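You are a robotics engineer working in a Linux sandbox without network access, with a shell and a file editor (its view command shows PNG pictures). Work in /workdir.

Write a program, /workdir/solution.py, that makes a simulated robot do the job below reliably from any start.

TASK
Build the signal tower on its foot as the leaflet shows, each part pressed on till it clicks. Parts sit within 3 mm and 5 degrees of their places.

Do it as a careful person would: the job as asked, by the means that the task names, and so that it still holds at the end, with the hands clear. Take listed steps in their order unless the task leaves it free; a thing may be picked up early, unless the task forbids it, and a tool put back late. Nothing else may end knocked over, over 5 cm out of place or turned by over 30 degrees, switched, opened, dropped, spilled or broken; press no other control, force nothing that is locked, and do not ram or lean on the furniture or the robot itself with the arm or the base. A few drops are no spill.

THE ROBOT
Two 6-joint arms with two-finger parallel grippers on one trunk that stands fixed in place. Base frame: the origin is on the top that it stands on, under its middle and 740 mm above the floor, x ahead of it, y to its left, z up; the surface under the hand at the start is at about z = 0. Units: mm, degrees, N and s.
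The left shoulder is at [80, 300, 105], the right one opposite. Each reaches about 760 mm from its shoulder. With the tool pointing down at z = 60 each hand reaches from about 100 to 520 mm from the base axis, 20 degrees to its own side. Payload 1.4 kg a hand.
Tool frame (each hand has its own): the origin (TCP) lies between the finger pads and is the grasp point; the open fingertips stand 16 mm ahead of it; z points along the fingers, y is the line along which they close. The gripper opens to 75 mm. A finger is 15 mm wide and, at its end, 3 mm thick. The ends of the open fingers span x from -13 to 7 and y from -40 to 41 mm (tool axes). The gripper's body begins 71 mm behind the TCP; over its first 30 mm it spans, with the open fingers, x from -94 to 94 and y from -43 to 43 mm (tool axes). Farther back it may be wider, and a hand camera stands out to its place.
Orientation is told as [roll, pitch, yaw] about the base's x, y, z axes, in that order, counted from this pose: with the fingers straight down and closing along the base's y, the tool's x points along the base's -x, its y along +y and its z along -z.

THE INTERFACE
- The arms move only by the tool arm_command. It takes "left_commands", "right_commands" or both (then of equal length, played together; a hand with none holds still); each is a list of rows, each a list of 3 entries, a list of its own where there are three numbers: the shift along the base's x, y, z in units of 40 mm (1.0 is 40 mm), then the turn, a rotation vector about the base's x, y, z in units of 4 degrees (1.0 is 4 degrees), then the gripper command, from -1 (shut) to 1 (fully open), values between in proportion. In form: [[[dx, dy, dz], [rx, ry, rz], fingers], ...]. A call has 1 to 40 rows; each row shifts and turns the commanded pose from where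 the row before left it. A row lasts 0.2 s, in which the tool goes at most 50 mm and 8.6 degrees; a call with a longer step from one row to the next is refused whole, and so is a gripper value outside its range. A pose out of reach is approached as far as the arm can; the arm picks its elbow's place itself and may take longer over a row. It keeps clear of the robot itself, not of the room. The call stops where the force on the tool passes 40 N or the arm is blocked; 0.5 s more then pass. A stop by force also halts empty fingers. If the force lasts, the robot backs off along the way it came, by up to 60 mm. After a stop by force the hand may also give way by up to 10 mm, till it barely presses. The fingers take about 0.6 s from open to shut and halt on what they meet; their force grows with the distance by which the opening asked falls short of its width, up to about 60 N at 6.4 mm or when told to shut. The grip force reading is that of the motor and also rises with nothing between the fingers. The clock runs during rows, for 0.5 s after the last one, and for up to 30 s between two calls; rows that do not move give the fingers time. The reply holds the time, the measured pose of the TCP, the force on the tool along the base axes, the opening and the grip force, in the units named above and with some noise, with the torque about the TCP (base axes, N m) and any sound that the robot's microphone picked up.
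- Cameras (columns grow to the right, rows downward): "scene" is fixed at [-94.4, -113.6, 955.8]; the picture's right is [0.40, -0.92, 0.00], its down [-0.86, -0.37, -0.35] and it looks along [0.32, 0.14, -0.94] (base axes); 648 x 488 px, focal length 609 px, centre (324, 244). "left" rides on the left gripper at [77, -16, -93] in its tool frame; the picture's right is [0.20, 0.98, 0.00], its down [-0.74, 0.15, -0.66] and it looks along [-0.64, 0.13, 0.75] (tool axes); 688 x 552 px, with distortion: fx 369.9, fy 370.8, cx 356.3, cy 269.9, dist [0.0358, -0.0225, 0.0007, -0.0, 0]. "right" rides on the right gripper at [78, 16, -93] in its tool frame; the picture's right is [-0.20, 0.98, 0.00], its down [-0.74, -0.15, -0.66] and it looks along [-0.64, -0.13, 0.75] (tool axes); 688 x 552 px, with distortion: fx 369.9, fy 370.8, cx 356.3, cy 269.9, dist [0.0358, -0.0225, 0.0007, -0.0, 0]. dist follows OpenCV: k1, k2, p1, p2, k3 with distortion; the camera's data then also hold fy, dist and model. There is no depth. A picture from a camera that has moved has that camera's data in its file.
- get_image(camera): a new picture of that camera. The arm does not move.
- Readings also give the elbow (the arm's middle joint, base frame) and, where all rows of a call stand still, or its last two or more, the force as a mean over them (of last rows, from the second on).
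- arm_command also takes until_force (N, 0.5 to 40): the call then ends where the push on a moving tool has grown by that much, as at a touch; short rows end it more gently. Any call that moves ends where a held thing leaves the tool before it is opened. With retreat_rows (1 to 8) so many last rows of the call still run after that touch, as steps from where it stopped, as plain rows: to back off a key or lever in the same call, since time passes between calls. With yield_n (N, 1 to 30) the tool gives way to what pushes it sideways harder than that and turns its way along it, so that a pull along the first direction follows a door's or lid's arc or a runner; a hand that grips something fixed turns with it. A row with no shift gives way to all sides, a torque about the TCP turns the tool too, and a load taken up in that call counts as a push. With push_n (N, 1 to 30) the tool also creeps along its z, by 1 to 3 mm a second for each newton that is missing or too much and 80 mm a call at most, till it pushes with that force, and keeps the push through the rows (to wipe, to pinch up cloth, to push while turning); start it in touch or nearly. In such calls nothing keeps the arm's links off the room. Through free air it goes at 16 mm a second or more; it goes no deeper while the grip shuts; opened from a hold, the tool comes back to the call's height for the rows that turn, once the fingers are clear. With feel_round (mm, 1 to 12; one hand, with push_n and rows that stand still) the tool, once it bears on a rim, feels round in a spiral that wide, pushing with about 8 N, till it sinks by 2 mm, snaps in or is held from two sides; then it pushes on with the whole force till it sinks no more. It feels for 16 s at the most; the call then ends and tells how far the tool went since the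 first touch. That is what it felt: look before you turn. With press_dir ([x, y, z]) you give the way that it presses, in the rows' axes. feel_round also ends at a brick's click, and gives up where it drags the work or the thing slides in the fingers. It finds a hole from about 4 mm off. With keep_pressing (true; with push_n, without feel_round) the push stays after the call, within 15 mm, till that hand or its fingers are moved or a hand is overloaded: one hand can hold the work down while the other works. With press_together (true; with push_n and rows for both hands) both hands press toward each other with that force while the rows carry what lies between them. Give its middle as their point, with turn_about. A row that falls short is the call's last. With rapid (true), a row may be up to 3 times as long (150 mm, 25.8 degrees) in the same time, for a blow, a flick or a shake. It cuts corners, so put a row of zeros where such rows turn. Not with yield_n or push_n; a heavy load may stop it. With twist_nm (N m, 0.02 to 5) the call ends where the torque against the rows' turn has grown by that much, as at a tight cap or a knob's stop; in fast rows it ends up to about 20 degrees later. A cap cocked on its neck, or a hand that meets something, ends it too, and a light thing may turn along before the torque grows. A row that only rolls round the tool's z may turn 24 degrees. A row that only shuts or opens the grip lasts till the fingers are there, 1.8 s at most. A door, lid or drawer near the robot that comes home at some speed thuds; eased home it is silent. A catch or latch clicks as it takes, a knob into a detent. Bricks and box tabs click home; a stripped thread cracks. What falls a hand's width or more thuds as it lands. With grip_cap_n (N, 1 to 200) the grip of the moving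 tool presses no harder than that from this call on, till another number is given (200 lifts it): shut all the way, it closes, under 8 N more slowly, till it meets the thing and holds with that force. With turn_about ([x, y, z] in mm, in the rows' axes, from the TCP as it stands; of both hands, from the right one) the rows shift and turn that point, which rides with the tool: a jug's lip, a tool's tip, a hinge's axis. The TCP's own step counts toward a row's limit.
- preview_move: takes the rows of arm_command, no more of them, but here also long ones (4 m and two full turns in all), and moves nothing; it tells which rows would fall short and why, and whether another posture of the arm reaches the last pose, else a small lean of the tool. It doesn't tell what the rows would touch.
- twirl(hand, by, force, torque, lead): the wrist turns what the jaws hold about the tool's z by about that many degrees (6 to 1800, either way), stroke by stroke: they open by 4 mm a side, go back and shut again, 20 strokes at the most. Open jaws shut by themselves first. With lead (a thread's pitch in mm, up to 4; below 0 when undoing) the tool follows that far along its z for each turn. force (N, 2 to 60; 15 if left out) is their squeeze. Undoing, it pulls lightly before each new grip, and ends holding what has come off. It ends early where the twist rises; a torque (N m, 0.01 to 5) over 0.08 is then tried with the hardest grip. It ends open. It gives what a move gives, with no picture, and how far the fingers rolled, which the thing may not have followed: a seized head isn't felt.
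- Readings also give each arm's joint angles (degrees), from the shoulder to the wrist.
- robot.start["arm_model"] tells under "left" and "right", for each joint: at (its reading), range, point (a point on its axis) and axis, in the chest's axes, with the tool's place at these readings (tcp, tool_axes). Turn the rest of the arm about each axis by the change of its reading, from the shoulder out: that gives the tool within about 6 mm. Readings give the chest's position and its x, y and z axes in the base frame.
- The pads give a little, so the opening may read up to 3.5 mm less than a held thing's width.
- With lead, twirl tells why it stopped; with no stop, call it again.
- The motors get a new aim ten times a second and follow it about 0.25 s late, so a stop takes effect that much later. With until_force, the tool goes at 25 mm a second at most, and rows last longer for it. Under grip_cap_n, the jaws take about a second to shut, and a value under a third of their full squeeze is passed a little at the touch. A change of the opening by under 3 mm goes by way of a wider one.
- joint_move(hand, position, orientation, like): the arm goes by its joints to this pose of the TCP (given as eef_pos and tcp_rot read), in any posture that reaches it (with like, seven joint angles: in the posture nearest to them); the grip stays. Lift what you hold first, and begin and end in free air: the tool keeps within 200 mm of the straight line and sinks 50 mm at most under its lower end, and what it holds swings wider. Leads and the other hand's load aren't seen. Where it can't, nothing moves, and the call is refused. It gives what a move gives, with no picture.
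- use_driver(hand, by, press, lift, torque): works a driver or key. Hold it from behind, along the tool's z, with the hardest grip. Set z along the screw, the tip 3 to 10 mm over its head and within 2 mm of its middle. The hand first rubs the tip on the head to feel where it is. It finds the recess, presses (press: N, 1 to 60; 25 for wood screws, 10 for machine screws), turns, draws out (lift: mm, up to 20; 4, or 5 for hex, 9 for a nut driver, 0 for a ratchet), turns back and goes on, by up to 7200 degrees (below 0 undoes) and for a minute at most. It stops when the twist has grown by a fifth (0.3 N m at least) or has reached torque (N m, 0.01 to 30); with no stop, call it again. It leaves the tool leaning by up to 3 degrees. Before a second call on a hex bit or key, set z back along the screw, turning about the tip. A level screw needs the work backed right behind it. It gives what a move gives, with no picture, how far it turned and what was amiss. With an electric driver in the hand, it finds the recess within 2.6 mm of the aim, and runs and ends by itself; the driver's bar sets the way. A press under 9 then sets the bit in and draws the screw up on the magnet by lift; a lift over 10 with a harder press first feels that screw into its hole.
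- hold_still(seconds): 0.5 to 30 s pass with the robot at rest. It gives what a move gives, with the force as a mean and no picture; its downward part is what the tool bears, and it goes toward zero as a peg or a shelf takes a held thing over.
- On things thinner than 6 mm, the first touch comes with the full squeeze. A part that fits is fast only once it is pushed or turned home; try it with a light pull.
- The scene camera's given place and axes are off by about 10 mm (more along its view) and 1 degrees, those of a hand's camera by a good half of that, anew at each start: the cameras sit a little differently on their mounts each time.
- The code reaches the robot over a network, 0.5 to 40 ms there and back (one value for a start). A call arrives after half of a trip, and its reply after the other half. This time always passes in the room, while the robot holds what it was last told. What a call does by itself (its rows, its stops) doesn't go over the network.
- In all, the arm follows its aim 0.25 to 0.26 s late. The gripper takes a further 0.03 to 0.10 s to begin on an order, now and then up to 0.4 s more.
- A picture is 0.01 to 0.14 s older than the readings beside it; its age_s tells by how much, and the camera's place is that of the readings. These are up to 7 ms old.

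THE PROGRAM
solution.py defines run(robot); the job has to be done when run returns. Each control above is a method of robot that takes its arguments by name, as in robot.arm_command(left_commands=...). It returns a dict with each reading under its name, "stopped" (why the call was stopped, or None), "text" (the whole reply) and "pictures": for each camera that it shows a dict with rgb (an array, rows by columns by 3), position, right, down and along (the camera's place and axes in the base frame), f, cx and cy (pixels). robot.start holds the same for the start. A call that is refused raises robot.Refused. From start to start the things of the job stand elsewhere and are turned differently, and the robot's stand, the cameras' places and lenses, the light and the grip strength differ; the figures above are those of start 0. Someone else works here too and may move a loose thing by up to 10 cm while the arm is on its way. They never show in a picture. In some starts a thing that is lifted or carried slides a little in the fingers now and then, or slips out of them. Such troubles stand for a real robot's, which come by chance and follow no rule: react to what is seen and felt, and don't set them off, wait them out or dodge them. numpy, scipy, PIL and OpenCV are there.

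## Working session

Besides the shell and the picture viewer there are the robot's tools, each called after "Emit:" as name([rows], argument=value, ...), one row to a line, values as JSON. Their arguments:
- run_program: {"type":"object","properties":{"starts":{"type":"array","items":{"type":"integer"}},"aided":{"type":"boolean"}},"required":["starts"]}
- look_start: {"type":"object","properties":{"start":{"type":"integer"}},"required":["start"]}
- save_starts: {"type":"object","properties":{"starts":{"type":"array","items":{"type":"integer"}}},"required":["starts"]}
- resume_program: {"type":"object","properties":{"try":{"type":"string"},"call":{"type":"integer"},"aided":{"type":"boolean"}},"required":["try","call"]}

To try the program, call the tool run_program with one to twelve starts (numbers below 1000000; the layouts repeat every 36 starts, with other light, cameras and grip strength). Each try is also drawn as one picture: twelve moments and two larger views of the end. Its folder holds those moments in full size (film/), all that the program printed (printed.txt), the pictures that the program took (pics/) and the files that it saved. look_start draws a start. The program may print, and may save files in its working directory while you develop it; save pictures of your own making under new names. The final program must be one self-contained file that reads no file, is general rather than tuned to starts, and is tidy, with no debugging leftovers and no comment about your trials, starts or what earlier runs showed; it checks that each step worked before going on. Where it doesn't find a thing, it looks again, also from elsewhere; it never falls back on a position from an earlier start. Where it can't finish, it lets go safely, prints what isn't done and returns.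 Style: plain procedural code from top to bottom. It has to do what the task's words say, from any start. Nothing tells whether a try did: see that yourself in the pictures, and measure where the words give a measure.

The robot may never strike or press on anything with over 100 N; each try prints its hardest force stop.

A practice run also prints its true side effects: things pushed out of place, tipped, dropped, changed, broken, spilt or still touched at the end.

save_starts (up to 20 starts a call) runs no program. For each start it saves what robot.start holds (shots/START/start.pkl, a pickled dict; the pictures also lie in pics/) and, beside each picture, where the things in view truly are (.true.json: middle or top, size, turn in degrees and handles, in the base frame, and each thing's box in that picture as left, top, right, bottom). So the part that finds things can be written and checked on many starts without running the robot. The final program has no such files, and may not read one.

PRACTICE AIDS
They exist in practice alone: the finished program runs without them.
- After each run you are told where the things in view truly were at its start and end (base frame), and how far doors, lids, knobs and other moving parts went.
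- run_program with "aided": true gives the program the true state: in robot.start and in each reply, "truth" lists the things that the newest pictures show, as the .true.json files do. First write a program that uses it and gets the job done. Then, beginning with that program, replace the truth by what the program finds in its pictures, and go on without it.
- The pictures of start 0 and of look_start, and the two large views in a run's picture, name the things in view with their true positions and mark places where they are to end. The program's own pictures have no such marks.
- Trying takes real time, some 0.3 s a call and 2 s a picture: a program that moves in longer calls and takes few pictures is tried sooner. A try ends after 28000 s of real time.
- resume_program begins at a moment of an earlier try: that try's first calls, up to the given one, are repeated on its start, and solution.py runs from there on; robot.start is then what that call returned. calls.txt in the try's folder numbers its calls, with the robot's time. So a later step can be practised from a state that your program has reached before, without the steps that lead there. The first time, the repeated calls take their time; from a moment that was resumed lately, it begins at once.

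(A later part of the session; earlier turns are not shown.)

```bash
cd /workdir; cat src/b_arm.py src/e_move.py src/f_look.py
```

```text
# ---------------------------------------------------------------- the arms' reach and room

def forward(hand, angles):
    """Joint points, joint axes, TCP and tool axes for rows of joint angles."""
    model = S['model'][hand]
    offset, bend = S['error'][hand]
    R, shift = np.tile(np.eye(3), (len(angles), 1, 1)), np.array(S['reply']['chest position'])
    points, axes = [], []
    for angle, j in zip(angles.T, JOINTS):
        axis = unit(np.array(model['axis'][j]))
        points.append(R @ model['point'][j] + shift)
        axes.append(R @ axis)
        R = R @ turn(np.outer(angle - model['at'][j], axis))
        shift = points[-1] - R @ model['point'][j]
    points = np.stack(points, 1) + np.outer((0, 0, 0.5, 1, 1, 1), offset)
    return points, np.stack(axes, 1), R @ model['tcp'] + shift + offset, R @ np.transpose(model['tool_axes']) @ bend


def other_hand(hand):
    return 'left' if hand == 'right' else 'right'


def arm_base(hand):
    return np.array(S['model'][hand]['point'][0][:2])


def bearing(hand, p):
    d = np.asarray(p)[..., :2] - arm_base(hand)
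    return np.degrees(np.arctan2(d[..., 1], d[..., 0]))


def joint_angles(hand):
    return np.array(S['reply'][hand + '_joint angles'])[JOINTS]


def slack_of(hand, angles):
    """How far each row of joint angles stays from the joints' limits."""
    low, high = np.array(S['model'][hand]['range'])[JOINTS].T
    return np.minimum(angles - low - [0, 0, 33, 0, 15, 0], high - angles).min(1)


def inverse(hand, p, R):
    """Joint angles for rows of poses, and their slack."""
    angles = np.tile([0, 25, 75, 60, 90, 0.0], (len(p), 1))
    angles[:, 0] = bearing(hand, p) * S['model'][hand]['axis'][0][2]
    for _ in range(16):
        points, axes, p_now, R_now = forward(hand, angles)
        error = np.c_[p - p_now, 3.5 * turn_of(R @ R_now.transpose(0, 2, 1))]
        J = np.concatenate([np.cross(axes, p_now[:, None] - points) * np.pi / 180, 3.5 * axes], 2)
        step = np.linalg.solve(J @ J.transpose(0, 2, 1) + 0.03 * np.eye(6), J @ error[..., None])[..., 0]
        angles += step / np.maximum(np.abs(step).max(1, keepdims=True) / 25, 1)
    return angles, np.where(norm(error) < 1, slack_of(hand, angles), -99)


def hand_balls(hand, gap):
    """Balls (x, y, z, radius) in the tool frame that fill the fingers, the gripper and its camera."""
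    balls = [(x, side * (gap + thick) / 2, z, thick / 2)
             for z, far, thick in ((15, -6, 4), (3, -17, 6), (-11, -29, 8), (-22, -38, 12),
                                   (-36, -54, 18), (-52, -72, 25))
             for x in np.linspace(5 - thick / 2, far, 2 - far // 22) for side in (-1, 1)]
    balls += [(x, y, -81, 20) for x in np.linspace(-12, -74, 4) for y in np.linspace(-50, 50, 5)]
    balls += [(-44, 0, z, 36) for z in (-115, -145, -175)]
    side = HANDS[hand]
    return np.array(balls + [(88, 16 * side, -103, 26), (55, 12 * side, -120, 14), (20, 6 * side, -125, 16)])


def body(hand, angles, gap, load=None):
    """Centres (by rows of joint angles) and radii of the balls that fill an arm, from its shoulder out."""
    points, _, p, R = forward(hand, angles)
    balls = hand_balls(hand, gap) if load is None else np.vstack([hand_balls(hand, gap), load])
    links = [points[:, a] + share * (points[:, a + 1] - points[:, a]) for a, share, _ in ARM_BALLS]
    centres = np.concatenate([np.stack(links, 1), p[:, None] + balls[:, :3] @ R.transpose(0, 2, 1)], 1)
    return centres, np.r_[[radius for _, _, radius in ARM_BALLS], balls[:, 3]]


def to_post(P, x, y, radius, top):
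    """The distance of points from an upright cylinder."""
    side, over = np.hypot(P[..., 0] - x, P[..., 1] - y) - radius, P[..., 2] - top
    return np.where((side > 0) & (over > 0), np.hypot(side, over), np.maximum(side, over))


def to_arm_base(P, hand):
    """The distance of points from the box round an arm's base, which the robot keeps its tools out of."""
    beyond = np.abs(P - np.r_[arm_base(hand), 0]) - ARM_BASE
    return norm(np.maximum(beyond, 0)) + np.minimum(beyond.max(-1), 0)


def to_board(P, board):
    """The distance of points from a leaflet and what is behind it."""
    depth, half, height = BOARD
    Q = (P - [board[0], board[1], 0]) @ turn(board[2] * UP)
    return np.max([Q @ unit(np.array([-height, 0, depth])), np.abs(Q[..., 1]) - half, Q[..., 2] - height], 0)


def clearance(hand, angles, gap, count, other, parts=None, load=None):
    """For rows of joint angles, the least room round the arm, with a tower of count parts standing.

    other holds the other arm's joint angles. Without a list of the parts on the table,
    the whole table counts as covered by low things.
    """
    centres, radii = body(hand, angles, gap, load)
    x, y, _ = S['foot']
    tall = [to_post(centres, *post) for post in MAST + [(x, y, RADIUS, tower_height(count))]]
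    tall += [to_board(centres, board) for board in S['boards']]
    tall += [centres[..., 1] - y + SIDE_WALL, S['boards'][0][0] + BOARD[0] - centres[..., 0]]
    gaps = [np.min(tall, 0) - 8]
    if parts is None:
        gaps.append(centres[..., 2] - LOW_THINGS)
    else:
        gaps += [to_post(centres, *p[:2], RADIUS, 38) for p in parts] + [centres[..., 2] + 20 * (radii < 14)]
    room = (np.min(gaps, 0) - radii).min(1)
    tool, tool_radii = centres[:, len(ARM_BALLS):], radii[len(ARM_BALLS):]
    own = [to_post(tool, *arm_base(side), 48, 90) for side in HANDS]
    own += [to_arm_base(tool - S['error'][hand][0], side) + np.maximum(tool_radii - 12, 0) - margin
            for side, margin in ((hand, 0), (other_hand(hand), 9))]
    own += [norm(tool - centres[:, k, None]) - radius for k, radius in enumerate((54, 40, 36, 36, 36, 36))]
    room = np.minimum(room, (np.min(own, 0) - tool_radii).min(1))
    theirs, their_radii = body(other_hand(hand), other[None], OPEN)
    apart = cdist(centres.reshape(-1, 3), theirs[0]) - their_radii
    return np.minimum(room, (apart.min(1).reshape(len(angles), -1) - radii).min(1) - 10)


def stances(hand, place, heights, leans, count, parts, limits, slant=0):
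    """For each lean that can put the fingertips at these heights over a place: (comfort, heading).

    With slant, the fingertips also lie ahead of the place by that share of the height.
    """
    least_room, least_slack, step = limits
    swing, lean = (a.ravel() for a in np.meshgrid(np.arange(-135, 136.0, step), leans))
    yaw = bearing(hand, place) + swing
    R = attitude(yaw, lean)
    room, slack = np.full((2, len(R)), 25.0)
    for height in heights:
        tips = place + height * (UP + slant * turn(np.outer(yaw, UP))[:, :, 0])
        angles, limit = inverse(hand, tips - R @ PAD, R)
        slack = np.minimum(slack, limit)
        if slack.max() <= least_slack:
            return {}
        room = np.minimum(room, clearance(hand, angles, OPEN, count, S['park'][other_hand(hand)], parts))
    failures = np.zeros(len(R))
    for side, spot, bad_yaw, bad_lean in S['failed']:
        if side == hand and norm((spot - place)[:2]) < 60:
            failures += (np.abs(yaw - bad_yaw) < 20) & (np.abs(lean - bad_lean) < 8)
    stretch = max(norm(place[:2] - arm_base(hand)) - 470, 0)
    comfort = (room + np.minimum(room - 6, 0) + slack / 2 - np.abs(swing) / 10 - np.abs(lean - 20) / 4
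               - stretch / 6 - 30 * failures)
    usable = [k for k in np.argsort(comfort) if room[k] > least_room and slack[k] > least_slack and failures[k] < 2]
    return {lean[k]: (comfort[k], yaw[k]) for k in usable}


def give(hand, force):
    """How far the soft arm's aim has to shift and turn for the fingertips to push with a force."""
    points, axes, p, R = (a[0] for a in forward(hand, joint_angles(hand)[None]))
    steps = np.cross(axes, p + R @ TIP - points) @ force / STIFFNESS_OF_JOINTS
    return steps @ np.cross(axes, p - points), np.degrees(steps @ axes)


def waypoints(hand, ends, count):
    """Joint angles for a route to go through: its ends, ways out of these, and poses strewn round the arm's base."""
    _, _, p, R = forward(hand, ends)
    ways_out = [(x, y, z) for x, y in ((0, 0), (70, 0), (-70, 0), (0, 70), (0, -70)) for z in (12, 60)]
    exits, exit_slack = inverse(hand, (p[:, None] + ways_out).reshape(-1, 3), R.repeat(len(ways_out), 0))
    limits = np.transpose([(-75, 150), (120, 420), (85, 275), (-50, 50), (-20, 35)])
    yaw, far, high, swing, lean = np.random.default_rng(count).uniform(*limits, (count, 5)).T
    R = attitude(HANDS[hand] * yaw + swing, lean)
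    tips = np.c_[arm_base(hand) + far[:, None] * turn(np.outer(HANDS[hand] * yaw, UP))[:, :2, 0], high]
    strewn, slack = inverse(hand, tips - R @ PAD, R)
    return np.vstack([ends, exits[exit_slack > 2]]), strewn[slack > 4]


def route(hand, goal, load):
    """Joint angles, in short steps, that lead an arm to a goal with as much room as can be had; or None."""
    other, gap = joint_angles(other_hand(hand)), max(S['reply'][hand + '_finger_gap'], S['grip'][hand])

    def room(angles):
        return clearance(hand, angles, gap, S['built'], other, load=load)

    ends = np.array([joint_angles(hand), goal])
    room_at_ends = room(ends)
    for margin, count, hop in ((20, 400, 9000), (12, 400, 9000), (4, 400, 9000), (4, 3000, 200), (-3, 3000, 200)):
        near, strewn = waypoints(hand, ends, count)
        nodes = np.vstack([near, strewn[room(strewn) > margin]])
        apart = cdist(nodes * REACH_OF_JOINTS, nodes * REACH_OF_JOINTS)
        cost = 40 + apart + apart ** 2 / hop
        for _ in range(400):
            length, previous = dijkstra(cost, indices=1, return_predecessors=True)
            if np.isinf(length[0]):
                break
            path, node = [ends[:1]], 0
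            while node != 1:
                leg = np.linspace(nodes[node], nodes[previous[node]], 2 + int(apart[node, previous[node]] / 15))
                from_ends = cdist(leg * REACH_OF_JOINTS, ends * REACH_OF_JOINTS)
                if (room(leg) < np.minimum(margin, (room_at_ends - 2 + 0.1 * from_ends).min(1))).any():
                    cost[node, previous[node]] = cost[previous[node], node] = np.inf
                    break
                path, node = path + [leg[1:]], previous[node]
            else:
                return np.vstack(path)
    return None
# ---------------------------------------------------------------- moving

def reading(hand):
    """The TCP and the tool's axes as the motors tell them."""
    R = Rotation.from_euler('xyz', S['reply'][hand + '_tcp_rot'], degrees=True).as_matrix() @ DOWN
    return np.array(S['reply'][hand + '_eef_pos']), R


def pose(hand):
    """The TCP and the tool's axes, set right by what the hand's camera saw last."""
    (p, R), (offset, bend) = reading(hand), S['error'][hand]
    return p + offset, R @ bend


def ask(control, **arguments):
    """Calls a control of the robot, and notes the joints that are heard to click home or to let go."""
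    try:
        reply = getattr(S['robot'], control)(**arguments)
    except S['robot'].Refused as refusal:
        raise RuntimeError(f'the robot refused a call: {refusal}') from None
    S['sounds'] += re.findall('snap|pop', ' '.join(re.findall('heard:(.*)', reply['text'])))
    return reply


def clicks():
    return S['sounds'].count('snap')


def send(hand, shifts, turns):
    """Plays rows of shifts and turns, and checks that the arm got through with what it holds."""
    grip = 2 * S['grip'][hand] / OPEN - 1
    rows = [[(shift / 40).tolist(), (spin / 4).tolist(), grip] for shift, spin in zip(shifts, turns)]
    S['hand'] = hand
    for first in range(0, len(rows), 40):
        S['reply'] = ask('arm_command', **{hand + '_commands': rows[first:first + 40]})
        if S['held'] and S['held']['hand'] == hand and S['reply'][hand + '_finger_gap'] < 8:
            lost, S['held'] = S['held']['name'], None
            raise RuntimeError(f'the {lost} slipped out of the fingers')
        if S['reply']['stopped'] or 'out of reach' in S['reply']['text']:
            raise RuntimeError(f"the {hand} arm stopped: {S['reply']['stopped'] or 'out of reach'}")


def nudge(hand, shift, spin=(0, 0, 0), pace=15):
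    """Moves the commanded pose in a straight line, by at most pace a row."""
    count = 1 + int(max(norm(shift) / pace, norm(spin) / 4))
    send(hand, [np.divide(shift, count)] * count, [np.divide(spin, count)] * count)


def reach(hand, p, R, within=1.5, pace=15):
    """Goes straight to a pose, and makes up for what the soft joints fall short or overshoot."""
    p_now, R_now = pose(hand)
    nudge(hand, p - p_now, turn_of(R @ R_now.T), pace)
    extra = np.zeros(3)
    for attempt in range(6):
        miss = p - pose(hand)[0]
        if norm(miss[:2]) < within and abs(miss[2]) < max(within, 1.2):
            return
        if norm(miss) > 15 or S['reply'][hand + '_force'][2] > 12:
            raise RuntimeError(f'something holds the {hand} hand back')
        if attempt < 5:
            nudge(hand, 0.7 * miss, pace=1.5)
            extra += 0.7 * miss
    if norm(extra) > 3:
        nudge(hand, -0.7 * extra, pace=2)       # the hand does not follow, so it must not go on pushing


def fingers(hand, gap):
    S['grip'][hand] = gap
    send(hand, np.zeros((3, 3)), np.zeros((3, 3)))


def go_to_angles(hand, goal):
    held = S['held'] if S['held'] and S['held']['hand'] == hand else None
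    load = None
    if held:
        P = np.vstack([circle(15, z, 15)[:, :3] for z in (10, kind_of(held['name'])['height'] - 10)])
        load = np.c_[P @ held['R'].T + held['p'], np.full(len(P), 10)]
    path = route(hand, goal, load)
    if path is None:
        raise RuntimeError(f'the {hand} arm has no clear way')
    _, _, p, R = forward(hand, path)
    effort = np.maximum(norm(np.diff(p, axis=0)) / 28, norm(turn_of(R[1:] @ R[:-1].transpose(0, 2, 1))) / 6)
    progress = np.r_[0, np.cumsum(effort + 1e-6)]
    times = np.linspace(0, progress[-1], 2 + int(progress[-1]))
    _, _, p, R = forward(hand, np.transpose([np.interp(times, progress, column) for column in path.T]))
    p[0], R[0] = pose(hand)
    send(hand, np.diff(p, axis=0), turn_of(R[1:] @ R[:-1].transpose(0, 2, 1)))


def park(hand):
    if norm((joint_angles(hand) - S['park'][hand]) * REACH_OF_JOINTS) > 30:
        go_to_angles(hand, S['park'][hand])


def travel(hand, p, yaw, lean):
    """Takes the fingertips to a point above the low things, with the other arm out of the way."""
    S['stance'] = hand, p, yaw, lean
    park(other_hand(hand))
    R = attitude(yaw, lean)
    angles, slack = inverse(hand, (p - R @ PAD)[None], R[None])
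    if slack[0] < 0:
        raise RuntimeError(f'the {hand} hand does not reach {p.round()}')
    go_to_angles(hand, angles[0])


# ---------------------------------------------------------------- looking

# Corners of a finger (x, y beyond its pad, z), and its edges that the hand's camera shows:
# (corner, corner, 1 on the camera's side or -1 on the other, number of points).
FINGER = np.array([[4.9, 17.3, -36.1], [4.5, 7.3, -11], [4.2, 2.6, 16.8], [3.3, 0.1, 16.9], [-7.8, 0.6, 18],
                   [-20.7, 0.7, 4], [-43.5, 2.2, -21.2], [-6.6, -0.1, 16.3], [-19, -0.1, 2], [-36.7, 1.1, -17.7]])
FINGER_EDGES = [(0, 1, 1, 14), (1, 2, 1, 12), (2, 3, 1, 3), (3, 7, 1, 4), (7, 8, 1, 10), (8, 9, 1, 10),
                (0, 1, -1, 14), (1, 2, -1, 12), (2, 3, -1, 3), (3, 4, -1, 5), (4, 5, -1, 10), (5, 6, -1, 8)]


def fit_fingers(hand, picture):
    """Fits the outline of the open fingers: the share of it that lies on edges, and the view in the tool frame."""
    view, (p, R) = view_of(picture), reading(hand)
    view.update(p=(view['p'] - p) @ R, R=view['R'] @ R)
    E = []
    for a, b, side, count in FINGER_EDGES:
        side *= HANDS[hand]
        edge = line(FINGER[a], FINGER[b], norm(FINGER[b] - FINGER[a]) / (count + 0.1))
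        edge[:, 1] += S['reply'][hand + '_finger_gap'] / 2
        E.append(edge * [1, side, 1, -side, -1, -side])
    E = np.vstack(E)

    def moved(x):
        return dict(view, p=view['p'] + x[:3] @ view['R'], R=turn(x[3:]) @ view['R'])

    def fitted(x):
        stiffness = 1 / np.array([4, 4, 8, 0.5, 0.5, 0.5]) ** 2
        for span in (6, 4, 3, 2, 2, 1.5):
            uv, normal = edge_pixels(moved(x), E)
            offset, strength = nearest_edges(view, uv, normal, span)
            J = np.transpose([((project(moved(x + d), E[:, :3]) - uv) * normal).sum(1) for d in np.eye(6) / 100]) * 100
            weight = np.clip(strength / 0.15, 0, 1) ** 2 / (1 + (offset / (0.4 * span)) ** 2)
            x = x + np.linalg.solve(J.T @ (J * weight[:, None]) + np.diag(stiffness),
                                    J.T @ (weight * offset) - stiffness * x)
        return np.mean((np.abs(offset) < 1) & (strength > 0.03)), moved(x)

    normal, grey, starts = edge_pixels(view, E)[1], view['image'].mean(2), []
    for depth in range(-24, 25, 3):
        shifts = np.array([(x, y, depth) for x in np.arange(-16, 16.1, 0.8) for y in np.arange(-16, 16.1, 0.8)])
        uv = project(view, E[:, :3] - (shifts @ view['R'])[:, None])
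        scores = np.clip(sample(grey, uv + 3 * normal) - sample(grey, uv - 3 * normal), -0.1, 0.2).mean(1)
        starts.append((scores.max(), np.r_[shifts[scores.argmax()], 0, 0, 0]))
    return max((fitted(x) for _, x in sorted(starts, key=lambda start: -start[0])[:4]), key=lambda fit: fit[0])


def calibrate(hand):
    """Finds where the hand's camera truly sits in the tool frame."""
    fits = []
    while len(fits) < 4 and not any(share > 0.85 for share, _ in fits):
        if fits:
            nudge(hand, (-30, 0, 10), (0, -5, 0))
        fits.append(fit_fingers(hand, ask('get_image', camera=hand)['pictures'][hand]))
    _, view = max(fits, key=lambda fit: fit[0])
    S['mount'][hand] = view['p'], view['R']


def on_hand(view, hand):
    """The view with its camera where the hand now is."""
    (p, R), (place, axes) = pose(hand), S['mount'][hand]
    return dict(view, p=p + R @ place, R=axes @ R.T)


def look(hand):
    return on_hand(view_of(ask('get_image', camera=hand)['pictures'][hand]), hand)


def level(hand, fit, known, axes):
    """Sets the hand's pose right by a fitted upright thing whose place is known along some axes; gives that place."""
    (p, R), (offset, bend) = pose(hand), S['error'][hand]
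    righting = between(fit['R'][:, 2], UP)
    place = p + righting @ (fit['p'] - p)
    shift = (known - place) * axes
    S['error'][hand] = offset + shift, turn(turn_of(bend @ R.T @ righting @ R))
    return place + shift


def note(found):
    """Takes sightings of parts on the table into the map."""
    done = ORDER[:S['built']] + ([S['held']['name']] if S['held'] else [])
    for name, (score, p) in found.items():
        news = name not in S['parts'] and all(norm(q - p) > 35 for q in S['parts'].values())
        if name not in done and norm(p - S['foot']) > 55 and (score > 0.85 or news):
            S['parts'] = {other: q for other, q in S['parts'].items() if norm(q - p) > 35}
            S['parts'][name] = p


def table_only(view, hands):
    """The view without the robot, the leaflets and the tower."""
    view = without_robot(view, hands)
    for board in S['boards']:
        view = masked(view, board_corners(board))
    return masked(view, np.vstack([circle(RADIUS, z, 8)[:, :3] for z in (0, tower_height(S['built']))]) + S['foot'])


def scene_view():
    view = view_of(ask('get_image', camera='scene')['pictures']['scene'])
    return dict(view, p=view['p'] + S['scene shift'])


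def scan_scene():
    """Adds to the map what the scene camera shows, except where a hand has seen better."""
    found = find_parts(table_only(scene_view(), list(HANDS)), *TABLE)
    note({name: (score, p) for name, (score, p) in found.items()
          if not any(name == wrong and norm(p - q) < 30 for wrong, q in S['not there'])})


def scan_below(hand, view):
    p = pose(hand)[0][:2]
    note(find_parts(table_only(view, [hand]), p - 230, p + 230))


def is_part(view, name, fit):
    """Whether a fitted thing has this part's colour, and suits its shape better than any other."""
    kind = name.split()[-1]
    if kind in ('lamp', 'lens') and judge(view, kind, fit['p'], True).get(name, 0) < 0.5:
        return False
    rivals = [locate(view, KINDS[other], fit['p'], np.eye(3), 16, 6) for other in USUAL_EDGES if other != kind]
    return all(rival['score'] < 1.15 * fit['score'] for rival in rivals)


def see_part(hand, view, name, span):
    """Measures a part on the table with the hand's camera, and gives its place."""
    fit = locate(view, kind_of(name), S['parts'][name], np.eye(3), span, 6 if span > 10 else 2)
    if fit['share'] < 0.45 or span > 10 and not is_part(view, name, fit):
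        S['not there'].append((name, S['parts'].pop(name)))
        scan_below(hand, view)
        raise RuntimeError(f'the {name} is not where it was')
    S['parts'][name] = level(hand, fit, np.zeros(3), UP)
    return S['parts'][name]


def without_part(view, name, fit):
    r, low, high = kind_of(name)['solids'][0]
    return masked(view, np.vstack([circle(r + 1, z)[:, :3] for z in (low - 1, high)]) @ fit['R'].T + fit['p'])


def near_or_far(view, name, p, R, span):
    """Fits a part close to where it should be, unless one that has slid or tipped suits the picture clearly better."""
    fit = locate(view, kind_of(name), p, R, span, span / 2)
    if fit['share'] < 0.65:
        far = locate(view, kind_of(name), p, R, 16, 12)
        if far['score'] > 1.12 * fit['score']:
            return far
    return fit


def see_held(hand, view):
    """Measures how the part sits in the fingers; gives the view without it."""
    held, (p, R) = S['held'], pose(hand)
    fit = near_or_far(view, held['name'], p + R @ held['p'], R @ held['R'], 4)
    if fit['share'] < 0.45:
        raise RuntimeError(f"the {held['name']} does not show between the fingers")
    held.update(p=(fit['p'] - p) @ R, R=turn(turn_of(R.T @ fit['R'])))
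    return without_part(view, held['name'], fit)


def see_tower(hand, view, count, span, levels=4):
    """Measures the top of a tower of so many parts, and sets the hand's pose right by it."""
    seat, shape = S['foot'] + seat_height(count) * UP, tower_shape(count, levels)
    fit = locate(view, shape, seat, turn(S['foot yaw'] * UP), span, 6 if span > 10 else 1.5)
    if fit['share'] < 0.55 and span < 25:
        return see_tower(hand, view, count, 2.5 * span, levels)
    if fit['share'] < 0.55:
        fit = max(fit, locate(view, shape, seat, np.eye(3), 120, 6), key=lambda fit: fit['score'])
    if fit['share'] < (0.55 if count else 0.43):        # the bare foot is grey on grey
        raise RuntimeError('the top of the tower does not show')
    if 'marks' in shape:
        S['foot yaw'] = turn_of(fit['R'])[2]
    return level(hand, fit, seat, 1)


def sway(before, now):
    """How far the tower's top has bent aside between two pictures of the scene camera; zero where too little shows."""
    top, bottom = seat_height(S['built']), seat_height(0)
    P = np.vstack([circle(RADIUS + 2, z, 1)[:, :3] for z in range(bottom, max(seat_height(S['built'] - 1), 30))])
    P = P[P @ unit((before['p'] - S['foot']) * [1, 1, 0]) > -6] + S['foot']
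    P = P[in_sight(before, project(before, P))]
    if len(P) < 500:
        return np.zeros(3)
    uv, lever = project(before, P), (P[:, 2:] - bottom) / (top - bottom)
    moves = [project(before, P + lever * direction / 2) - uv for direction in np.eye(3)[:2]]
    J = np.array([(sample(before['image'], uv - move) - sample(before['image'], uv + move)).ravel() for move in moves])
    change = now['image'] - before['image']
    change = sample(change - np.median(change, (0, 1)), uv).ravel()
    return np.r_[np.linalg.solve(J @ J.T + 0.5 * np.eye(2), J @ change), 0]
```

```bash
cd /workdir; cat src/c_fit.py src/d_find.py
```

```text
# ---------------------------------------------------------------- fitting shapes to pictures

def view_of(picture):
    """A picture with its camera, ready for measuring."""
    u, _, vt = np.linalg.svd(np.array([picture['right'], picture['down'], picture['along']], float))
    image = cv2.GaussianBlur(np.log(picture['rgb'].astype(np.float32) + 25), (0, 0), 0.8)
    return dict(image=image, mask=np.zeros(image.shape[:2], np.float32),
                p=np.array(picture['position'], float), R=u @ vt,
                f=np.array([picture['f'], picture.get('fy', picture['f'])]),
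                c=np.array([picture['cx'], picture['cy']]) - 0.5,
                dist=np.array(picture.get('dist', np.zeros(5)), float))


def project(view, P):
    Q = (P - view['p']) @ view['R'].T
    x, y = Q[..., 0] / np.maximum(Q[..., 2], 5), Q[..., 1] / np.maximum(Q[..., 2], 5)
    k1, k2, p1, p2, k3 = view['dist']
    r2 = np.minimum(x * x + y * y, 2)
    k = 1 + r2 * (k1 + r2 * (k2 + r2 * k3))
    bent = [x * k + 2 * p1 * x * y + p2 * (r2 + 2 * x * x), y * k + p1 * (r2 + 2 * y * y) + 2 * p2 * x * y]
    return np.stack(bent, -1) * view['f'] + view['c']


def sample(image, uv, outside=None):
    """The image's values at any array of pixel positions."""
    flat = uv.reshape(-1, 2).astype(np.float32)
    grid = np.vstack([flat, np.zeros((-len(flat) % 1024, 2), np.float32)]).reshape(-1, 1024, 2)
    border = cv2.BORDER_REPLICATE if outside is None else cv2.BORDER_CONSTANT
    out = cv2.remap(image, grid, None, cv2.INTER_LINEAR, borderMode=border, borderValue=outside or 0)
    return out.reshape(-1, *image.shape[2:])[:len(flat)].reshape(*uv.shape[:-1], *image.shape[2:])


def in_sight(view, uv):
    return sample(view['mask'], uv, outside=1) < 0.01


def masked(view, P):
    """The view with the hull of these points blanked out."""
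    mask = view['mask'].copy()
    cv2.fillConvexPoly(mask, cv2.convexHull(project(view, P).astype(np.int32)), 1)
    return dict(view, mask=mask)


def circle(r, z, step=2.0, x=0, y=0):
    """Points (x, y, z) and tangents along a level circle."""
    t = np.linspace(0, 2 * np.pi, max(int(2 * np.pi * r / step), 8), endpoint=False)
    return np.c_[x + r * np.cos(t), y + r * np.sin(t), 0 * t + z, -np.sin(t), np.cos(t), 0 * t]


def line(a, b, step=2.0):
    d = np.subtract(b, a)
    count = max(int(norm(d) / step), 1)
    return np.c_[a + np.outer((np.arange(count) + 0.5) / count, d), np.tile(unit(d), (count, 1))]


def polygon(corners, step):
    return np.vstack([line(corners[i - 1], corners[i], step) for i in range(len(corners))])


def tower_shape(count, levels=4):
    """The top levels of a tower of so many parts, with its origin on the next seat."""
    names = (['foot'] + ORDER[:count])[-levels:]
    shape = dict(solids=[], rings=[])
    z = -sum(kind_of(name)['rise'] for name in names)
    for name in names:
        kind, shown = kind_of(name), None if name == names[-1] else 1
        shape['solids'] += [(r, low + z, high + z) for r, low, high in kind['solids'][:shown]]
        shape['rings'] += [(r, height + z) for r, height in kind['rings'][:shown]]
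        if name == 'foot':
            corners = np.array([(1, 1), (-1, 1), (-1, -1), (1, -1)])
            screws = [circle(4.45, z + 6.2, 1.5, *(32.5 * corner)) for corner in corners]
            plate = polygon(np.c_[39.7 * corners, np.full(4, z + 5.8)], 4)
            label = polygon(np.c_[corners * [4.6, 20.4] - [28.3, 0], np.full(4, z + 6)], 3)
            shape['marks'] = np.vstack(screws + [plate, label])
        z += kind['rise']
    return shape


def with_dome(E, eye, step, radius, height, middle):
    """Edge points with the skyline of a flattened ball on top of them, less those that the ball hides."""
    scale, rim = np.array([radius, radius, height]), E[:, 2].max()
    e = (eye - middle * UP) / scale
    skyline = circle(np.sqrt(1 - 1 / (e @ e)), 1 / norm(e), step / radius).reshape(-1, 2, 3)
    skyline = skyline @ between(UP, unit(e)).T * scale
    skyline = np.c_[skyline[:, 0] + middle * UP, unit(skyline[:, 1])]
    shown = (E[:, 2] < rim) | (E[:, :2] @ eye[:2] > 0) | ((E[:, :3] - middle * UP) / scale @ e > 1)
    return np.vstack([E[shown], skyline[skyline[:, 2] > rim]])


def outline(shape, eye, step):
    """Points and tangents of the edges of a shape that show from eye (in the shape's own frame)."""
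    lines = [circle(r, z, step) for r, z in shape['rings']] + [shape.get('marks', np.zeros((0, 6)))]
    for r, low, high in shape['solids']:
        half = np.arccos(r / max(norm(eye[:2]), r))
        for t in np.arctan2(eye[1], eye[0]) + np.array([-half, half]):
            x, y = r * np.cos(t), r * np.sin(t)
            lines.append(line((x, y, low + 0.5), (x, y, high - 0.5), step))
    E = np.vstack(lines)
    if 'dome' in shape:
        E = with_dome(E, eye, step, *shape['dome'])
    P, ray = E[:, :3], eye - E[:, :3] + 1e-6
    a, b = norm(ray[:, :2]) ** 2, (ray[:, :2] * P[:, :2]).sum(1)
    shown = np.ones(len(E), bool)
    for r, low, high in shape['solids']:
        root = np.sqrt(np.maximum(b * b - a * (norm(P[:, :2]) ** 2 - (r - 0.3) ** 2), 0))
        ends = (np.array([[low + 0.1], [high - 0.3]]) - P[:, 2]) / ray[:, 2]
        enter = np.maximum(np.maximum((-b - root) / a, ends.min(0)), 1e-3)
        shown &= np.minimum((root - b) / a, ends.max(0)) < enter + 1e-3
    return E[shown]


def edge_pixels(view, E):
    """Where these edge points are in the picture, and the normals of the edges there."""
    uv = project(view, E[:, :3])
    along = unit(project(view, E[:, :3] + 0.2 * E[:, 3:]) - uv)
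    return uv, along[:, ::-1] * [1, -1]


def placed(view, shape, p, R, step=2.0):
    """The edge points of a shape at a pose that are in sight: in space, in pixels, and their normals."""
    E = outline(shape, (view['p'] - p) @ R, step)
    E = np.c_[E[:, :3] @ R.T + p, E[:, 3:] @ R.T]
    uv, normal = edge_pixels(view, E)
    keep = in_sight(view, uv)
    return E[keep, :3], uv[keep], normal[keep]


def nearest_edges(view, uv, normal, reach):
    """For each pixel, how far along its normal the best edge lies, and how strong that is."""
    offsets = np.arange(-reach - 1.5, reach + 1.6, 0.5)
    across = uv[:, None] + normal[:, None] * offsets[:, None]
    along = normal[:, None, ::-1] * [1, -1]
    profile = sum(sample(view['image'], across + s * along) for s in (-1.5, 0, 1.5)) / 3
    slope, offsets = norm(profile[:, 2:] - profile[:, :-2]), offsets[2:-2]
    before, here, after = slope[:, :-2], slope[:, 1:-1], slope[:, 2:]
    worth = np.sqrt(here) * ((here >= after) & (here > before)) * np.exp(-0.5 * (offsets / (0.6 * reach + 0.5)) ** 2)
    best = np.arange(len(uv)), worth.argmax(1)
    curve = np.minimum(before[best] - 2 * here[best] + after[best], -1e-6)
    offset = offsets[best[1]] + 0.25 * np.clip((before[best] - after[best]) / curve, -1, 1)
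    return offset, here[best] * (worth[best] > 0)


def refine(view, shape, p, R, guess, spread, step=2.0):
    """Draws a shape onto the picture's edges; spread tells how far each number of the pose may be from the guess."""
    stiffness = 1 / np.array(spread, float) ** 2
    for reach in (2.5, 2, 1.5, 1.5, 1.5):
        P, uv, normal = placed(view, shape, p, R, step)
        if len(P) < 20:
            return dict(p=p, R=R, share=0, score=0)
        offset, strength = nearest_edges(view, uv, normal, reach)
        moves = np.array([0 * P + e for e in np.eye(3)] + [np.cross(e, P - p) * np.pi / 180 for e in R.T])
        J = ((project(view, P + 0.1 * moves) - uv) * normal).sum(2).T * 10
        back, x = np.r_[guess[0] - p, turn_of(R.T @ guess[1])], np.zeros(6)
        for _ in range(6):
            weight = 0.5 * np.clip(strength / 0.1, 0, 1) ** 2 / (1 + ((offset - J @ x) / (0.5 * reach)) ** 2) ** 2
            x = np.linalg.solve(J.T @ (J * weight[:, None]) + np.diag(stiffness),
                                J.T @ (weight * offset) + stiffness * back)
        p, R = p + x[:3], R @ turn(x[3:])
    miss = np.abs(offset - J @ x)
    votes = np.sqrt(np.minimum(strength / 0.25, 1)) / (1 + (miss / 0.75) ** 2)
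    return dict(p=p, R=R, share=np.mean((miss < 0.9) & (strength > 0.025)),
                score=(votes.sum() - 0.3 * stiffness @ (back - x) ** 2) / np.sqrt(len(P)))


def edge_scores(view, image, uv, normal, reach):
    """From -1 to 1: how well the picture's edges run across these normals."""
    along = normal[..., ::-1] * [1, -1]
    good, bad = (norm(sample(image, uv + reach * d) - sample(image, uv - reach * d)) for d in (normal, along))
    return (good - bad) / (good + bad + 0.06) * in_sight(view, uv)


def rough_places(view, shape, p, R, span, depth):
    """The few places within span sideways and depth along its axis where a shape suits the picture best."""
    P, _, normal = placed(view, shape, p, R, 3.0)
    if len(P) < 15:
        return []
    pitch = max(2, span / 60)
    steps = np.arange(-span, span + 0.1, pitch)
    shifts = np.array([(x, y, z) for z in np.linspace(-depth, depth, 1 + 2 * int(np.ceil(depth / 9)))
                       for x in steps for y in steps if x * x + y * y <= span * span]) @ R.T
    pixels = pitch * view['f'][0] / norm(p - view['p'])
    image = cv2.GaussianBlur(view['image'], (0, 0), max(0.35 * pixels, 0.3))
    scores = edge_scores(view, image, project(view, P + shifts[:, None]), normal, max(pixels / 2, 1)).mean(1)
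    places = []
    while len(places) < 5 and scores.max() > -1:
        places.append(p + shifts[scores.argmax()])
        scores[norm(np.cross(p + shifts - places[-1], unit(places[-1] - view['p']))) < 3 * pitch] = -1
    return places


def edge_windows(view):
    """For eight directions and each pixel, the window round it of how much an edge runs across that direction."""
    gx, gy = cv2.Sobel(view['image'], -1, 1, 0, ksize=1), cv2.Sobel(view['image'], -1, 0, 1, ksize=1)
    xx, xy, yy = ((a * b) @ np.ones(3, np.float32) for a, b in ((gx, gx), (gx, gy), (gy, gy)))
    maps = []
    for t in np.arange(8) * np.pi / 4:
        bias = (xx - yy) / 2 * float(np.cos(t)) + xy * float(np.sin(t))
        slope = np.sqrt(np.abs((xx + yy) / 2 + bias)) - np.sqrt(np.abs((xx + yy) / 2 - bias))
        ridge = np.sqrt(np.clip((slope - cv2.GaussianBlur(np.maximum(slope, 0), (0, 0), 2)) / 0.15, 0, 1))
        maps.append(np.pad(cv2.GaussianBlur(ridge, (0, 0), 0.8) * (1 - view['mask']), WINDOW))
    return np.lib.stride_tricks.sliding_window_view(np.array(maps), (2 * WINDOW + 1,) * 2, axis=(1, 2))


def close_poses(view, windows, shape, p, R, depth, tilt):
    """Tries a shape at all distances, tilts and small shifts near a pose: the best (score, p, R) of each distance."""
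    P, _, normal = placed(view, shape, p, R, 3.0)
    if len(P) < 15:
        return []
    direction = np.round(np.arctan2(normal[:, 1], normal[:, 0]) * 8 / np.pi).astype(int) % 8
    steps, middle = np.linspace(-tilt, tilt, 7), P.mean(0)
    spins = max(tilt, 2) * np.array([-0.67, 0, 0.67]) if 'marks' in shape else [0]
    turns = turn([R @ (a, b, c) for a in steps for b in steps for c in spins if np.hypot(a, b) < 1.1 * tilt])
    poses = []
    for far in np.linspace(-depth, depth, 11):
        centre = middle + far * unit(middle - view['p'])
        uv = project(view, centre + (P - middle) @ turns.transpose(0, 2, 1))
        uv = np.clip(uv.round(), 0, np.subtract(view['mask'].shape[::-1], 1)).astype(int)
        scores = np.array([windows[direction, v, u].sum(0) for u, v in uv.transpose(0, 2, 1)])
        k, v, u = np.unravel_index(scores.argmax(), scores.shape)
        ray = unit(centre - view['p'])
        moves = unit(view['R'][:2] - np.outer(view['R'][:2] @ ray, ray))
        shift = np.linalg.solve((project(view, centre + moves) - project(view, centre)).T, [u - WINDOW, v - WINDOW])
        poses.append((scores.max() / np.sqrt(len(P)), centre + shift @ moves + turns[k] @ (p - middle), turns[k] @ R))
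    return poses


def locate(view, shape, p, R, span, tilt):
    """The best fit of a shape that lies within span (mm) and tilt (degrees) of a guessed pose."""
    windows, depth = edge_windows(view), min(span, 18)
    places = rough_places(view, shape, p, R, span, depth) if span > 6 else []
    poses = sum((close_poses(view, windows, shape, place, R, depth, tilt) for place in places + [p]), [])
    fits = [refine(view, shape, *start[1:], (p, R), [span / 4] * 3 + [tilt / 4] * 2 + [2])
            for start in sorted(poses, key=lambda start: -start[0])[:5]]
    return max(fits, key=lambda fit: fit['score'], default=dict(p=p, R=R, share=0, score=0))


# ---------------------------------------------------------------- finding the things

USUAL_EDGES = dict(base=0.65, lamp=0.48, lens=0.6, buzzer=0.45, cap=0.72)   # of a part in full view
HUES = dict(red=(2, -1, -1), yellow=(1.3, 0.7, -2), green=(-1.6, 1.9, -0.3))


def ring_maps(view, xs, ys):
    """For each kind, how well its main edges fit at each place of a grid on the table."""
    step = xs[1] - xs[0]
    dx, dy = np.meshgrid(*[np.arange(-16, 17) * step] * 2, indexing='ij')
    angle, maps = 2 * np.arctan2(dy, dx), {}

    def ring(r, z):
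        if (r, z) not in maps:
            uv = project(view, np.stack(np.meshgrid(xs, ys, z, indexing='ij'), -1)[:, :, 0])
            gx, gy = np.gradient(cv2.GaussianBlur(sample(view['image'], uv), (0, 0), 0.6), axis=(0, 1))
            scale = in_sight(view, uv) / ((gx * gx + gy * gy).sum(2) + 0.03 ** 2)
            kernel = np.exp(-0.5 * ((np.hypot(dx, dy) - r) / 1.5) ** 2)
            fields = (gx * gx - gy * gy).sum(2) * scale, (2 * gx * gy).sum(2) * scale
            maps[r, z] = sum(cv2.filter2D(field, -1, kernel * wave(angle) / kernel.sum())
                             for field, wave in zip(fields, (np.cos, np.sin)))
        return maps[r, z]

    return {kind: (ring(25, 0) + ring(25, KINDS[kind]['solids'][0][2]) + ring(20, top)) / 3
            for kind, top in (('base', 27), ('lamp', 15), ('lens', 35), ('cap', 15))}


def above(value, limit, width):
    """A soft test of value > limit, from 0 to 1."""
    return np.clip(0.5 + (value - limit) / (2 * width), 0, 1)


def judge(view, kind, p, sure=False):
    """How well the colours suit each part of this kind standing at p (sure: it is of this kind): name -> 0 to 1."""
    eye, top, height = view['p'] - p, KINDS[kind]['solids'][0][2], KINDS[kind]['height']

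    def colours(*rings, near_side=False):
        P = np.vstack([circle(r, z)[:, :3] for r, z in rings])
        if near_side:
            P = P[unit(P[:, :2]) @ unit(eye[:2]) > 0.2]
        uv = project(view, P + p)
        return sample(view['image'], uv)[in_sight(view, uv)]

    table = colours((35, 0), (41, 0), near_side=True)
    skin = np.vstack([colours((22.5, top), (18, top + 4)), colours((25, top / 3), (25, top / 1.5), near_side=True)])
    middle, band = colours((3, height - 1)), colours((10, height - 1))
    if min(len(table), len(skin), len(middle), len(band)) < 5:
        return {}
    table, skin, middle, band = (c - np.median(table, 0) for c in (table, skin, middle, band))
    light, middle_light, band_light = (np.median(c.mean(1)) for c in (skin, middle, band))
    if kind == 'base':
        return {'black base': above(-light, 0.3, 0.1) * above(0.25, np.ptp(np.median(skin, 0)), 0.08)
                * above(band_light - light, 0.2, 0.1)}
    if kind in ('buzzer', 'cap'):
        red, _, blue = np.median(band, 0)
        grey = above(0.16, np.ptp(np.median(band, 0)), 0.05) * above(0.14, np.median(np.abs(table)), 0.05)
        white = above(band_light + 2 * (red - blue), 0.11, 0.05)
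        if kind == 'cap':
            return {'white cap': grey * white}
        return {'grey buzzer': grey * (1 - white) * above(0.03, light, 0.04) * above(band_light, -0.25, 0.08)}
    tint = np.median(skin[np.argsort(np.ptp(skin, axis=1))[-len(skin) // 3:]], 0)
    vivid = np.ptp(tint)
    filled = above(np.ptp(np.median(middle, 0)) / (vivid + 0.05), 0.45, 0.15) * above(middle_light - light, -0.1, 0.1)
    hue = max(HUES, key=lambda colour: unit(np.array(HUES[colour])) @ tint)
    if kind == 'lamp':
        return {hue + ' lamp': max(sure, filled) * above(np.ptp(np.median(skin, 0)), 0.2, 0.08)}
    hollow = max(sure, (1 - filled) * above(-middle_light, 0.2, 0.1))
    glare = 0.8 * above(light, 0, 0.1) * above(0.2, vivid, 0.05)        # hides the colour of a lens
    return {colour + ' lens': hollow * max(glare, (colour == hue) * above(vivid, 0.12, 0.08)) for colour in HUES}


def find_parts(view, low, high):
    """The upright parts that a view shows between two corners of the table: name -> (score, place)."""
    xs, ys = np.arange(low[0], high[0], 2.0), np.arange(low[1], high[1], 2.0)
    grid = np.stack(np.meshgrid(xs, ys, 0, indexing='ij'), -1)[:, :, 0]
    maps = ring_maps(view, xs, ys)
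    maps['buzzer'] = maps['base']
    peaks, readings, found = np.max(list(maps.values()), 0), [], {}
    for _ in range(16):
        if peaks.max() < 0.3:
            break
        distance = norm(grid - grid.reshape(-1, 3)[peaks.argmax()])
        peaks[distance < 48] = 0
        for kind, scores in maps.items():
            p = grid[distance < 30][scores[distance < 30].argmax()]
            p = refine(view, KINDS[kind], p, np.eye(3), (p, np.eye(3)), (10, 10, 1, 0.3, 0.3, 1), 3.0)['p']
            uv, normal = edge_pixels(view, outline(KINDS[kind], view['p'] - p, 2.0) + np.r_[p, 0, 0, 0])
            reach = max(1, 0.7 * view['f'][0] / norm(p - view['p']))
            edges = edge_scores(view, view['image'], uv, normal, reach).mean() / USUAL_EDGES[kind]
            readings += [(suits * edges, name, p * [1, 1, 0]) for name, suits in judge(view, kind, p).items()]
    for score, name, p in sorted(readings, key=lambda reading: -reading[0]):
        if score > 0.55 and name not in found and all(norm(p - other) > 48 for _, other in found.values()):
            found[name] = score, p
    return found


def board_corners(board):
    """The corners of a leaflet's face; board is the middle of its front edge (x, y) and its yaw."""
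    depth, half, height = BOARD
    face = np.array([(0, -half, 0), (0, half, 0), (depth, half, height), (depth, -half, height)])
    return face @ turn(board[2] * UP).T + [board[0], board[1], 0]


def find_board(view, y_low, y_high):
    """The best fit of a standing leaflet, by its edges and its warm paper: (score, board)."""
    shifts = np.array([(x, y, 0) for x in range(310, 560, 4) for y in range(y_low, y_high, 8)])
    best = (0, None)
    for yaw in range(-9, 10, 2):
        corners = board_corners((0, 0, yaw))
        E = polygon(corners, 24)
        inward = np.cross(unit(np.cross(corners[1] - corners[0], corners[3] - corners[0])), E[:, 3:])
        inner, outer = (project(view, E[:, :3] + s * inward + shifts[:, None]) for s in (6, -6))
        step = sample(view['image'], inner) - sample(view['image'], outer)
        votes = np.clip((step[..., 0] - step[..., 2]) / 0.08, -1, 1) + np.clip(step.mean(2) / 0.15, -0.3, 0.5)
        scores = (votes * in_sight(view, inner) * in_sight(view, outer)).mean(1)
        if scores.max() > best[0]:
            best = scores.max(), (*shifts[scores.argmax(), :2], yaw)
    return best


def without_robot(view, hands, girth=0.6):
    """The view with the robot's fixed parts and these arms blanked out."""
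    for x, y in [(0, 0)] + [arm_base(hand) for hand in HANDS]:
        view = masked(view, np.vstack([circle(36, z, 8, x, y)[:, :3] for z in (0, 90)]))
    for hand in hands:
        centres, radii = body(hand, joint_angles(hand)[None], S['reply'][hand + '_finger_gap'])
        for p, r in zip(centres[0], radii):
            depth = (p - view['p']) @ view['R'][2]
            if depth > 2 * r:
                radius = int(girth * r * view['f'][0] / depth)
                cv2.circle(view['mask'], project(view, p).astype(int).tolist(), radius, 1, -1)
    return view
```

```bash
cd /workdir; cat dev/lg; cat dev/r23.py; cat dev/ed.py; W=170 dev/lg 062_start300 30 70 | head -80; cat dev/t80.py
```

```text
#!/bin/bash
# lg RUN from to
grep -v "^\[[0-9]*\]   note${4:+\|$4}" runs/$1*/log.txt | awk -F'[][]' -v a=$2 -v b=$3 '$2>=a && $2<=b' | uniq | cut -c1-${W:-210}
def steps(n):
    for _ in range(n):
        if not not_done(): break
        try: next_step()
        except RuntimeError as t: print(t); back_off()
steps(4)
import re
def sub(f,a,b,n=1):
    s=open(f).read(); assert s.count(a)>=1,(f,a); open(f,'w').write(s.replace(a,b) if n==0 else s.replace(a,b,n))
def fn(f,name,text):
    """replace a top-level function"""
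    s=open(f).read();m=re.search(r'^def %s\(.*?(?=^\n\n\S|\Z)'%name,s,re.S|re.M);assert m,name
    open(f,'w').write(s[:m.start()]+text.strip('\n')+'\n'+s[m.end():])
A,B,C,D,E,F,G=[f'/workdir/src/{x}.py' for x in 'a_head b_arm c_fit d_find e_move f_look g_job'.split()]
[30]    mv l 1 [2.1,-0.3,-4.3] > [230.1,-79.7,64.4] [-1.8,-8.5,-64.5] F [-2.7,4.5,-1.3] g 48.5
[31]    pic left
[31]   locate (4, 2.0) share 0.80 11.1 d [-0.0,0.0,0.0] tilt [0.0,0.0]
[31]   held [-1.2,-0.0,21.9] [-9.7,0.2]
[31]   locate (4, 1.5) share 0.81 7.6 d [0.2,0.2,-0.3] tilt [0.1,0.1]
[31]   tower err [-1.2,5.2,-2.2] bend [-2.0,-0.6,0.5] off [-1.0,0.1,14.8] tilt [0.2,-0.6]
[32]    mv l 1 [1.0,-0.1,-7.3] > [230.5,-79.2,56.7] [-1.8,-8.6,-64.5] F [0.5,-0.9,0.9] g 48.5
[33]    mv l 1 [0.4,-0.4,0.3] > [231.2,-79.9,56.9] [-1.9,-8.5,-64.5] F [-2.1,4.1,-1.7] g 48.5
[34]    pic left
[34]   locate (4, 2.0) share 0.80 11.2 d [-0.0,0.0,0.0] tilt [0.0,-0.0]
[34]   held [-1.2,-0.0,21.8] [-9.8,0.2]
[34]   locate (4, 1.5) share 0.82 7.6 d [-0.3,0.2,-0.0] tilt [0.1,0.1]
[34]   tower err [-0.9,4.9,-2.2] bend [-2.1,-0.6,0.5] off [0.4,-0.3,7.3] tilt [0.3,-0.7]
[35]    mv l 3 [0.0,0.0,0.0] > [231.2,-79.8,56.8] [-1.8,-8.4,-64.6] F [-2.0,3.9,-1.1] g 48.8
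[36]    mv l 3 [0.0,0.0,0.0] > [231.3,-79.6,55.5] [-2.0,-8.6,-64.7] F [1.7,-4.3,0.2] g 52.8
[37]    mv l 3 [0.0,0.0,0.0] > [231.3,-80.9,57.1] [-2.0,-8.7,-64.8] F [-1.4,3.8,-0.8] g 65.8
[37] STEP built 1 snaps 0 pops 0
[37] FASTEN left
[37] SEE_TOP left 0
[38]    mv l 4 [1.6,-3.1,27.4] > [233.4,-84.3,84.1] [-2.0,-8.9,-64.8] F [-1.3,2.2,-1.9] g 65.8
[39]    mv l 3 [0.0,0.0,0.0] > [233.3,-84.3,84.1] [-2.0,-8.9,-64.8] F [0.0,0.6,-0.1] g 0.0
[40]    pic left
[40]   locate (12, 6.0) share 0.80 11.5 d [-0.6,0.7,1.0] tilt [-0.2,0.6]
[40] PRESS left black base [231.2,-77.8,57.0]
[41]    mv l 1 [0.1,-1.4,-2.7] > [232.9,-85.4,82.5] [-2.0,-9.0,-64.9] F [-0.3,0.1,-0.1] g 0.0
[42]    mv l 3 [0.0,0.0,-4.1] > [233.2,-85.3,77.7] [-2.0,-8.9,-64.8] F [1.0,-1.0,1.3] g 0.0
[42] PUSH left 0 6 None
[43]    mv l 1 [0.3,0.2,-2.0] > [233.6,-85.6,76.1] [-2.0,-8.7,-64.8] F [-2.6,4.6,-0.5] g 0.0 heard: snap
[44]    mv l 4 [0.1,-0.5,6.0] > [233.6,-86.4,80.5] [-2.0,-8.8,-64.9] F [-0.2,-0.3,0.4] g 0.0
[45]    mv l 4 [0.0,0.0,12.0] > [233.5,-86.7,92.9] [-2.0,-9.0,-64.9] F [-0.5,-0.5,0.3] g 0.0
[45] STEP built 1 snaps 1 pops 0
[45] SEARCH ['green lamp']
[46]    pic scene
[46] PICK right green lamp -8.4 -10
[46] TRAVEL right [139.5,-241.1,68.0] -8.4 -10
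[46] PARK left
[47]    mv l 20 [23.8,458.5,97.1] > [258.6,373.8,191.1] [0.1,-19.9,20.2] F [1.4,1.1,2.1] g 0.0
[48]    mv r 7 [-127.9,65.4,-103.3] > [142.7,-233.3,88.3] [-0.8,9.4,-7.9] F [0.8,-1.0,1.8] g 75.0
[49]    pic right
[49]   locate (36, 6) share 0.74 10.2 d [-0.7,-40.4,-4.7] tilt [0.3,-0.9]
[49]   locate (16, 6) share 0.67 8.8 d [-0.8,0.7,-11.0] tilt [1.3,-1.1]
[49]   locate (16, 6) share 0.66 8.6 d [-1.1,1.0,-19.3] tilt [1.5,-1.6]
[49]   locate (16, 6) share 0.73 8.8 d [-0.4,0.4,-9.6] tilt [0.9,-1.0]
[49]   locate (16, 6) share 0.91 8.5 d [0.4,-0.5,-0.7] tilt [0.4,0.1]
[49]   see_part green lamp [139.3,-282.9,0.0] err [-0.6,-7.7,2.1] bend [0.0,0.1,0.6]
[49] PRINT the green lamp has been moved
[49] BACK_OFF
[50]    mv r 3 [0.0,0.0,0.0] > [142.5,-233.4,88.2] [-0.8,9.4,-7.9] F [0.1,0.1,0.8] g 75.0
[51]    mv r 6 [0.0,0.0,50.0] > [141.8,-233.8,132.2] [-0.8,9.5,-7.9] F [0.2,-1.1,-1.1] g 75.0 right hand out of reach, approached as far as the arm can: row 6 (row 6: joi
[51] PRINT [51] right hand out of reach, approached as far as the arm can: row 6 (row 6: joint 4 at its end (1 is at the shoulder); short by 4.0 mm and 0.0 degrees)
[51] STEP built 1 snaps 1 pops 0
[51] SEARCH ['green lamp']
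[52]    pic scene
[52] PRINT no hand can get at the green lamp
[52] BACK_OFF
[53]    mv r 3 [0.0,0.0,0.0] > [141.8,-233.8,132.3] [-0.8,9.4,-7.9] F [0.0,-1.0,-1.6] g 75.0
[53] STEP built 1 snaps 1 pops 0
[53] SEARCH ['green lamp']
[54]    pic scene
[54] PRINT no hand can get at the green lamp
[54] BACK_OFF
[55]    mv r 3 [0.0,0.0,0.0] > [141.9,-233.7,132.4] [-0.8,9.4,-7.9] F [0.2,-0.3,-0.4] g 75.0
[55] STEP built 1 snaps 1 pops 0
[55] SEARCH ['green lamp']
[56]    pic scene
[56] PRINT no hand can get at the green lamp
[56] BACK_OFF
[57]    mv r 3 [0.0,0.0,0.0] > [141.9,-233.7,132.4] [-0.8,9.4,-7.9] F [1.0,-0.6,-0.1] g 75.0
[57] STEP built 1 snaps 1 pops 0
[57] SEARCH ['green lamp']
[58]    pic scene
[58] PRINT no hand can get at the green lamp
[58] BACK_OFF
[59]    mv r 3 [0.0,0.0,0.0] > [142.0,-233.6,132.5] [-0.8,9.4,-7.9] F [0.2,-0.1,0.2] g 75.0
[59] STEP built 1 snaps 1 pops 0
[59] SEARCH ['green lamp']
[60]    pic scene
[60] PRINT no hand can get at the green lamp
[60] BACK_OFF
[61]    mv r 3 [0.0,0.0,0.0] > [142.0,-233.6,132.5] [-0.8,9.4,-7.9] F [0.7,-0.8,0.3] g 75.0
exec(open('/workdir/dev/lib.py').read())
at_call('062_start300',52)
S['error']=dict.fromkeys(HANDS,(np.zeros(3),np.eye(3)));S['failed']=[]
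print({h:np.array(S['model'][h]['range'])[JOINTS].tolist() for h in ['right']}, S['park'])
def best(p,leans,lim):
    out={}
    for h in HANDS:
        for lean,(c,yaw) in table_stances(h,'green lamp',p,leans,1,[],lim).items(): out[h[0],int(lean)]=(round(c),round(yaw))
    return out
EXTRA=(-60,-50,-40,-30,50,60)
xs=list(range(-60,221,15))
print('     '+''.join('%5d'%x for x in xs))
for y in range(-480,1,20):
    row=''
    for x in xs:
        p=np.array([x,y,0.])
        if to_arm_base(p+[0,0,10],'right')<20 or norm(p[:2])<65: row+='    #';continue
        a=best(p,TABLE_LEANS,TIGHT)
        if a: row+='    .';continue
        b=best(p,EXTRA,TIGHT)
        row+='%5s'%('X' if not b else '%s%d'%max(b,key=b.get))
    print('%5d'%y+row,flush=True)
```

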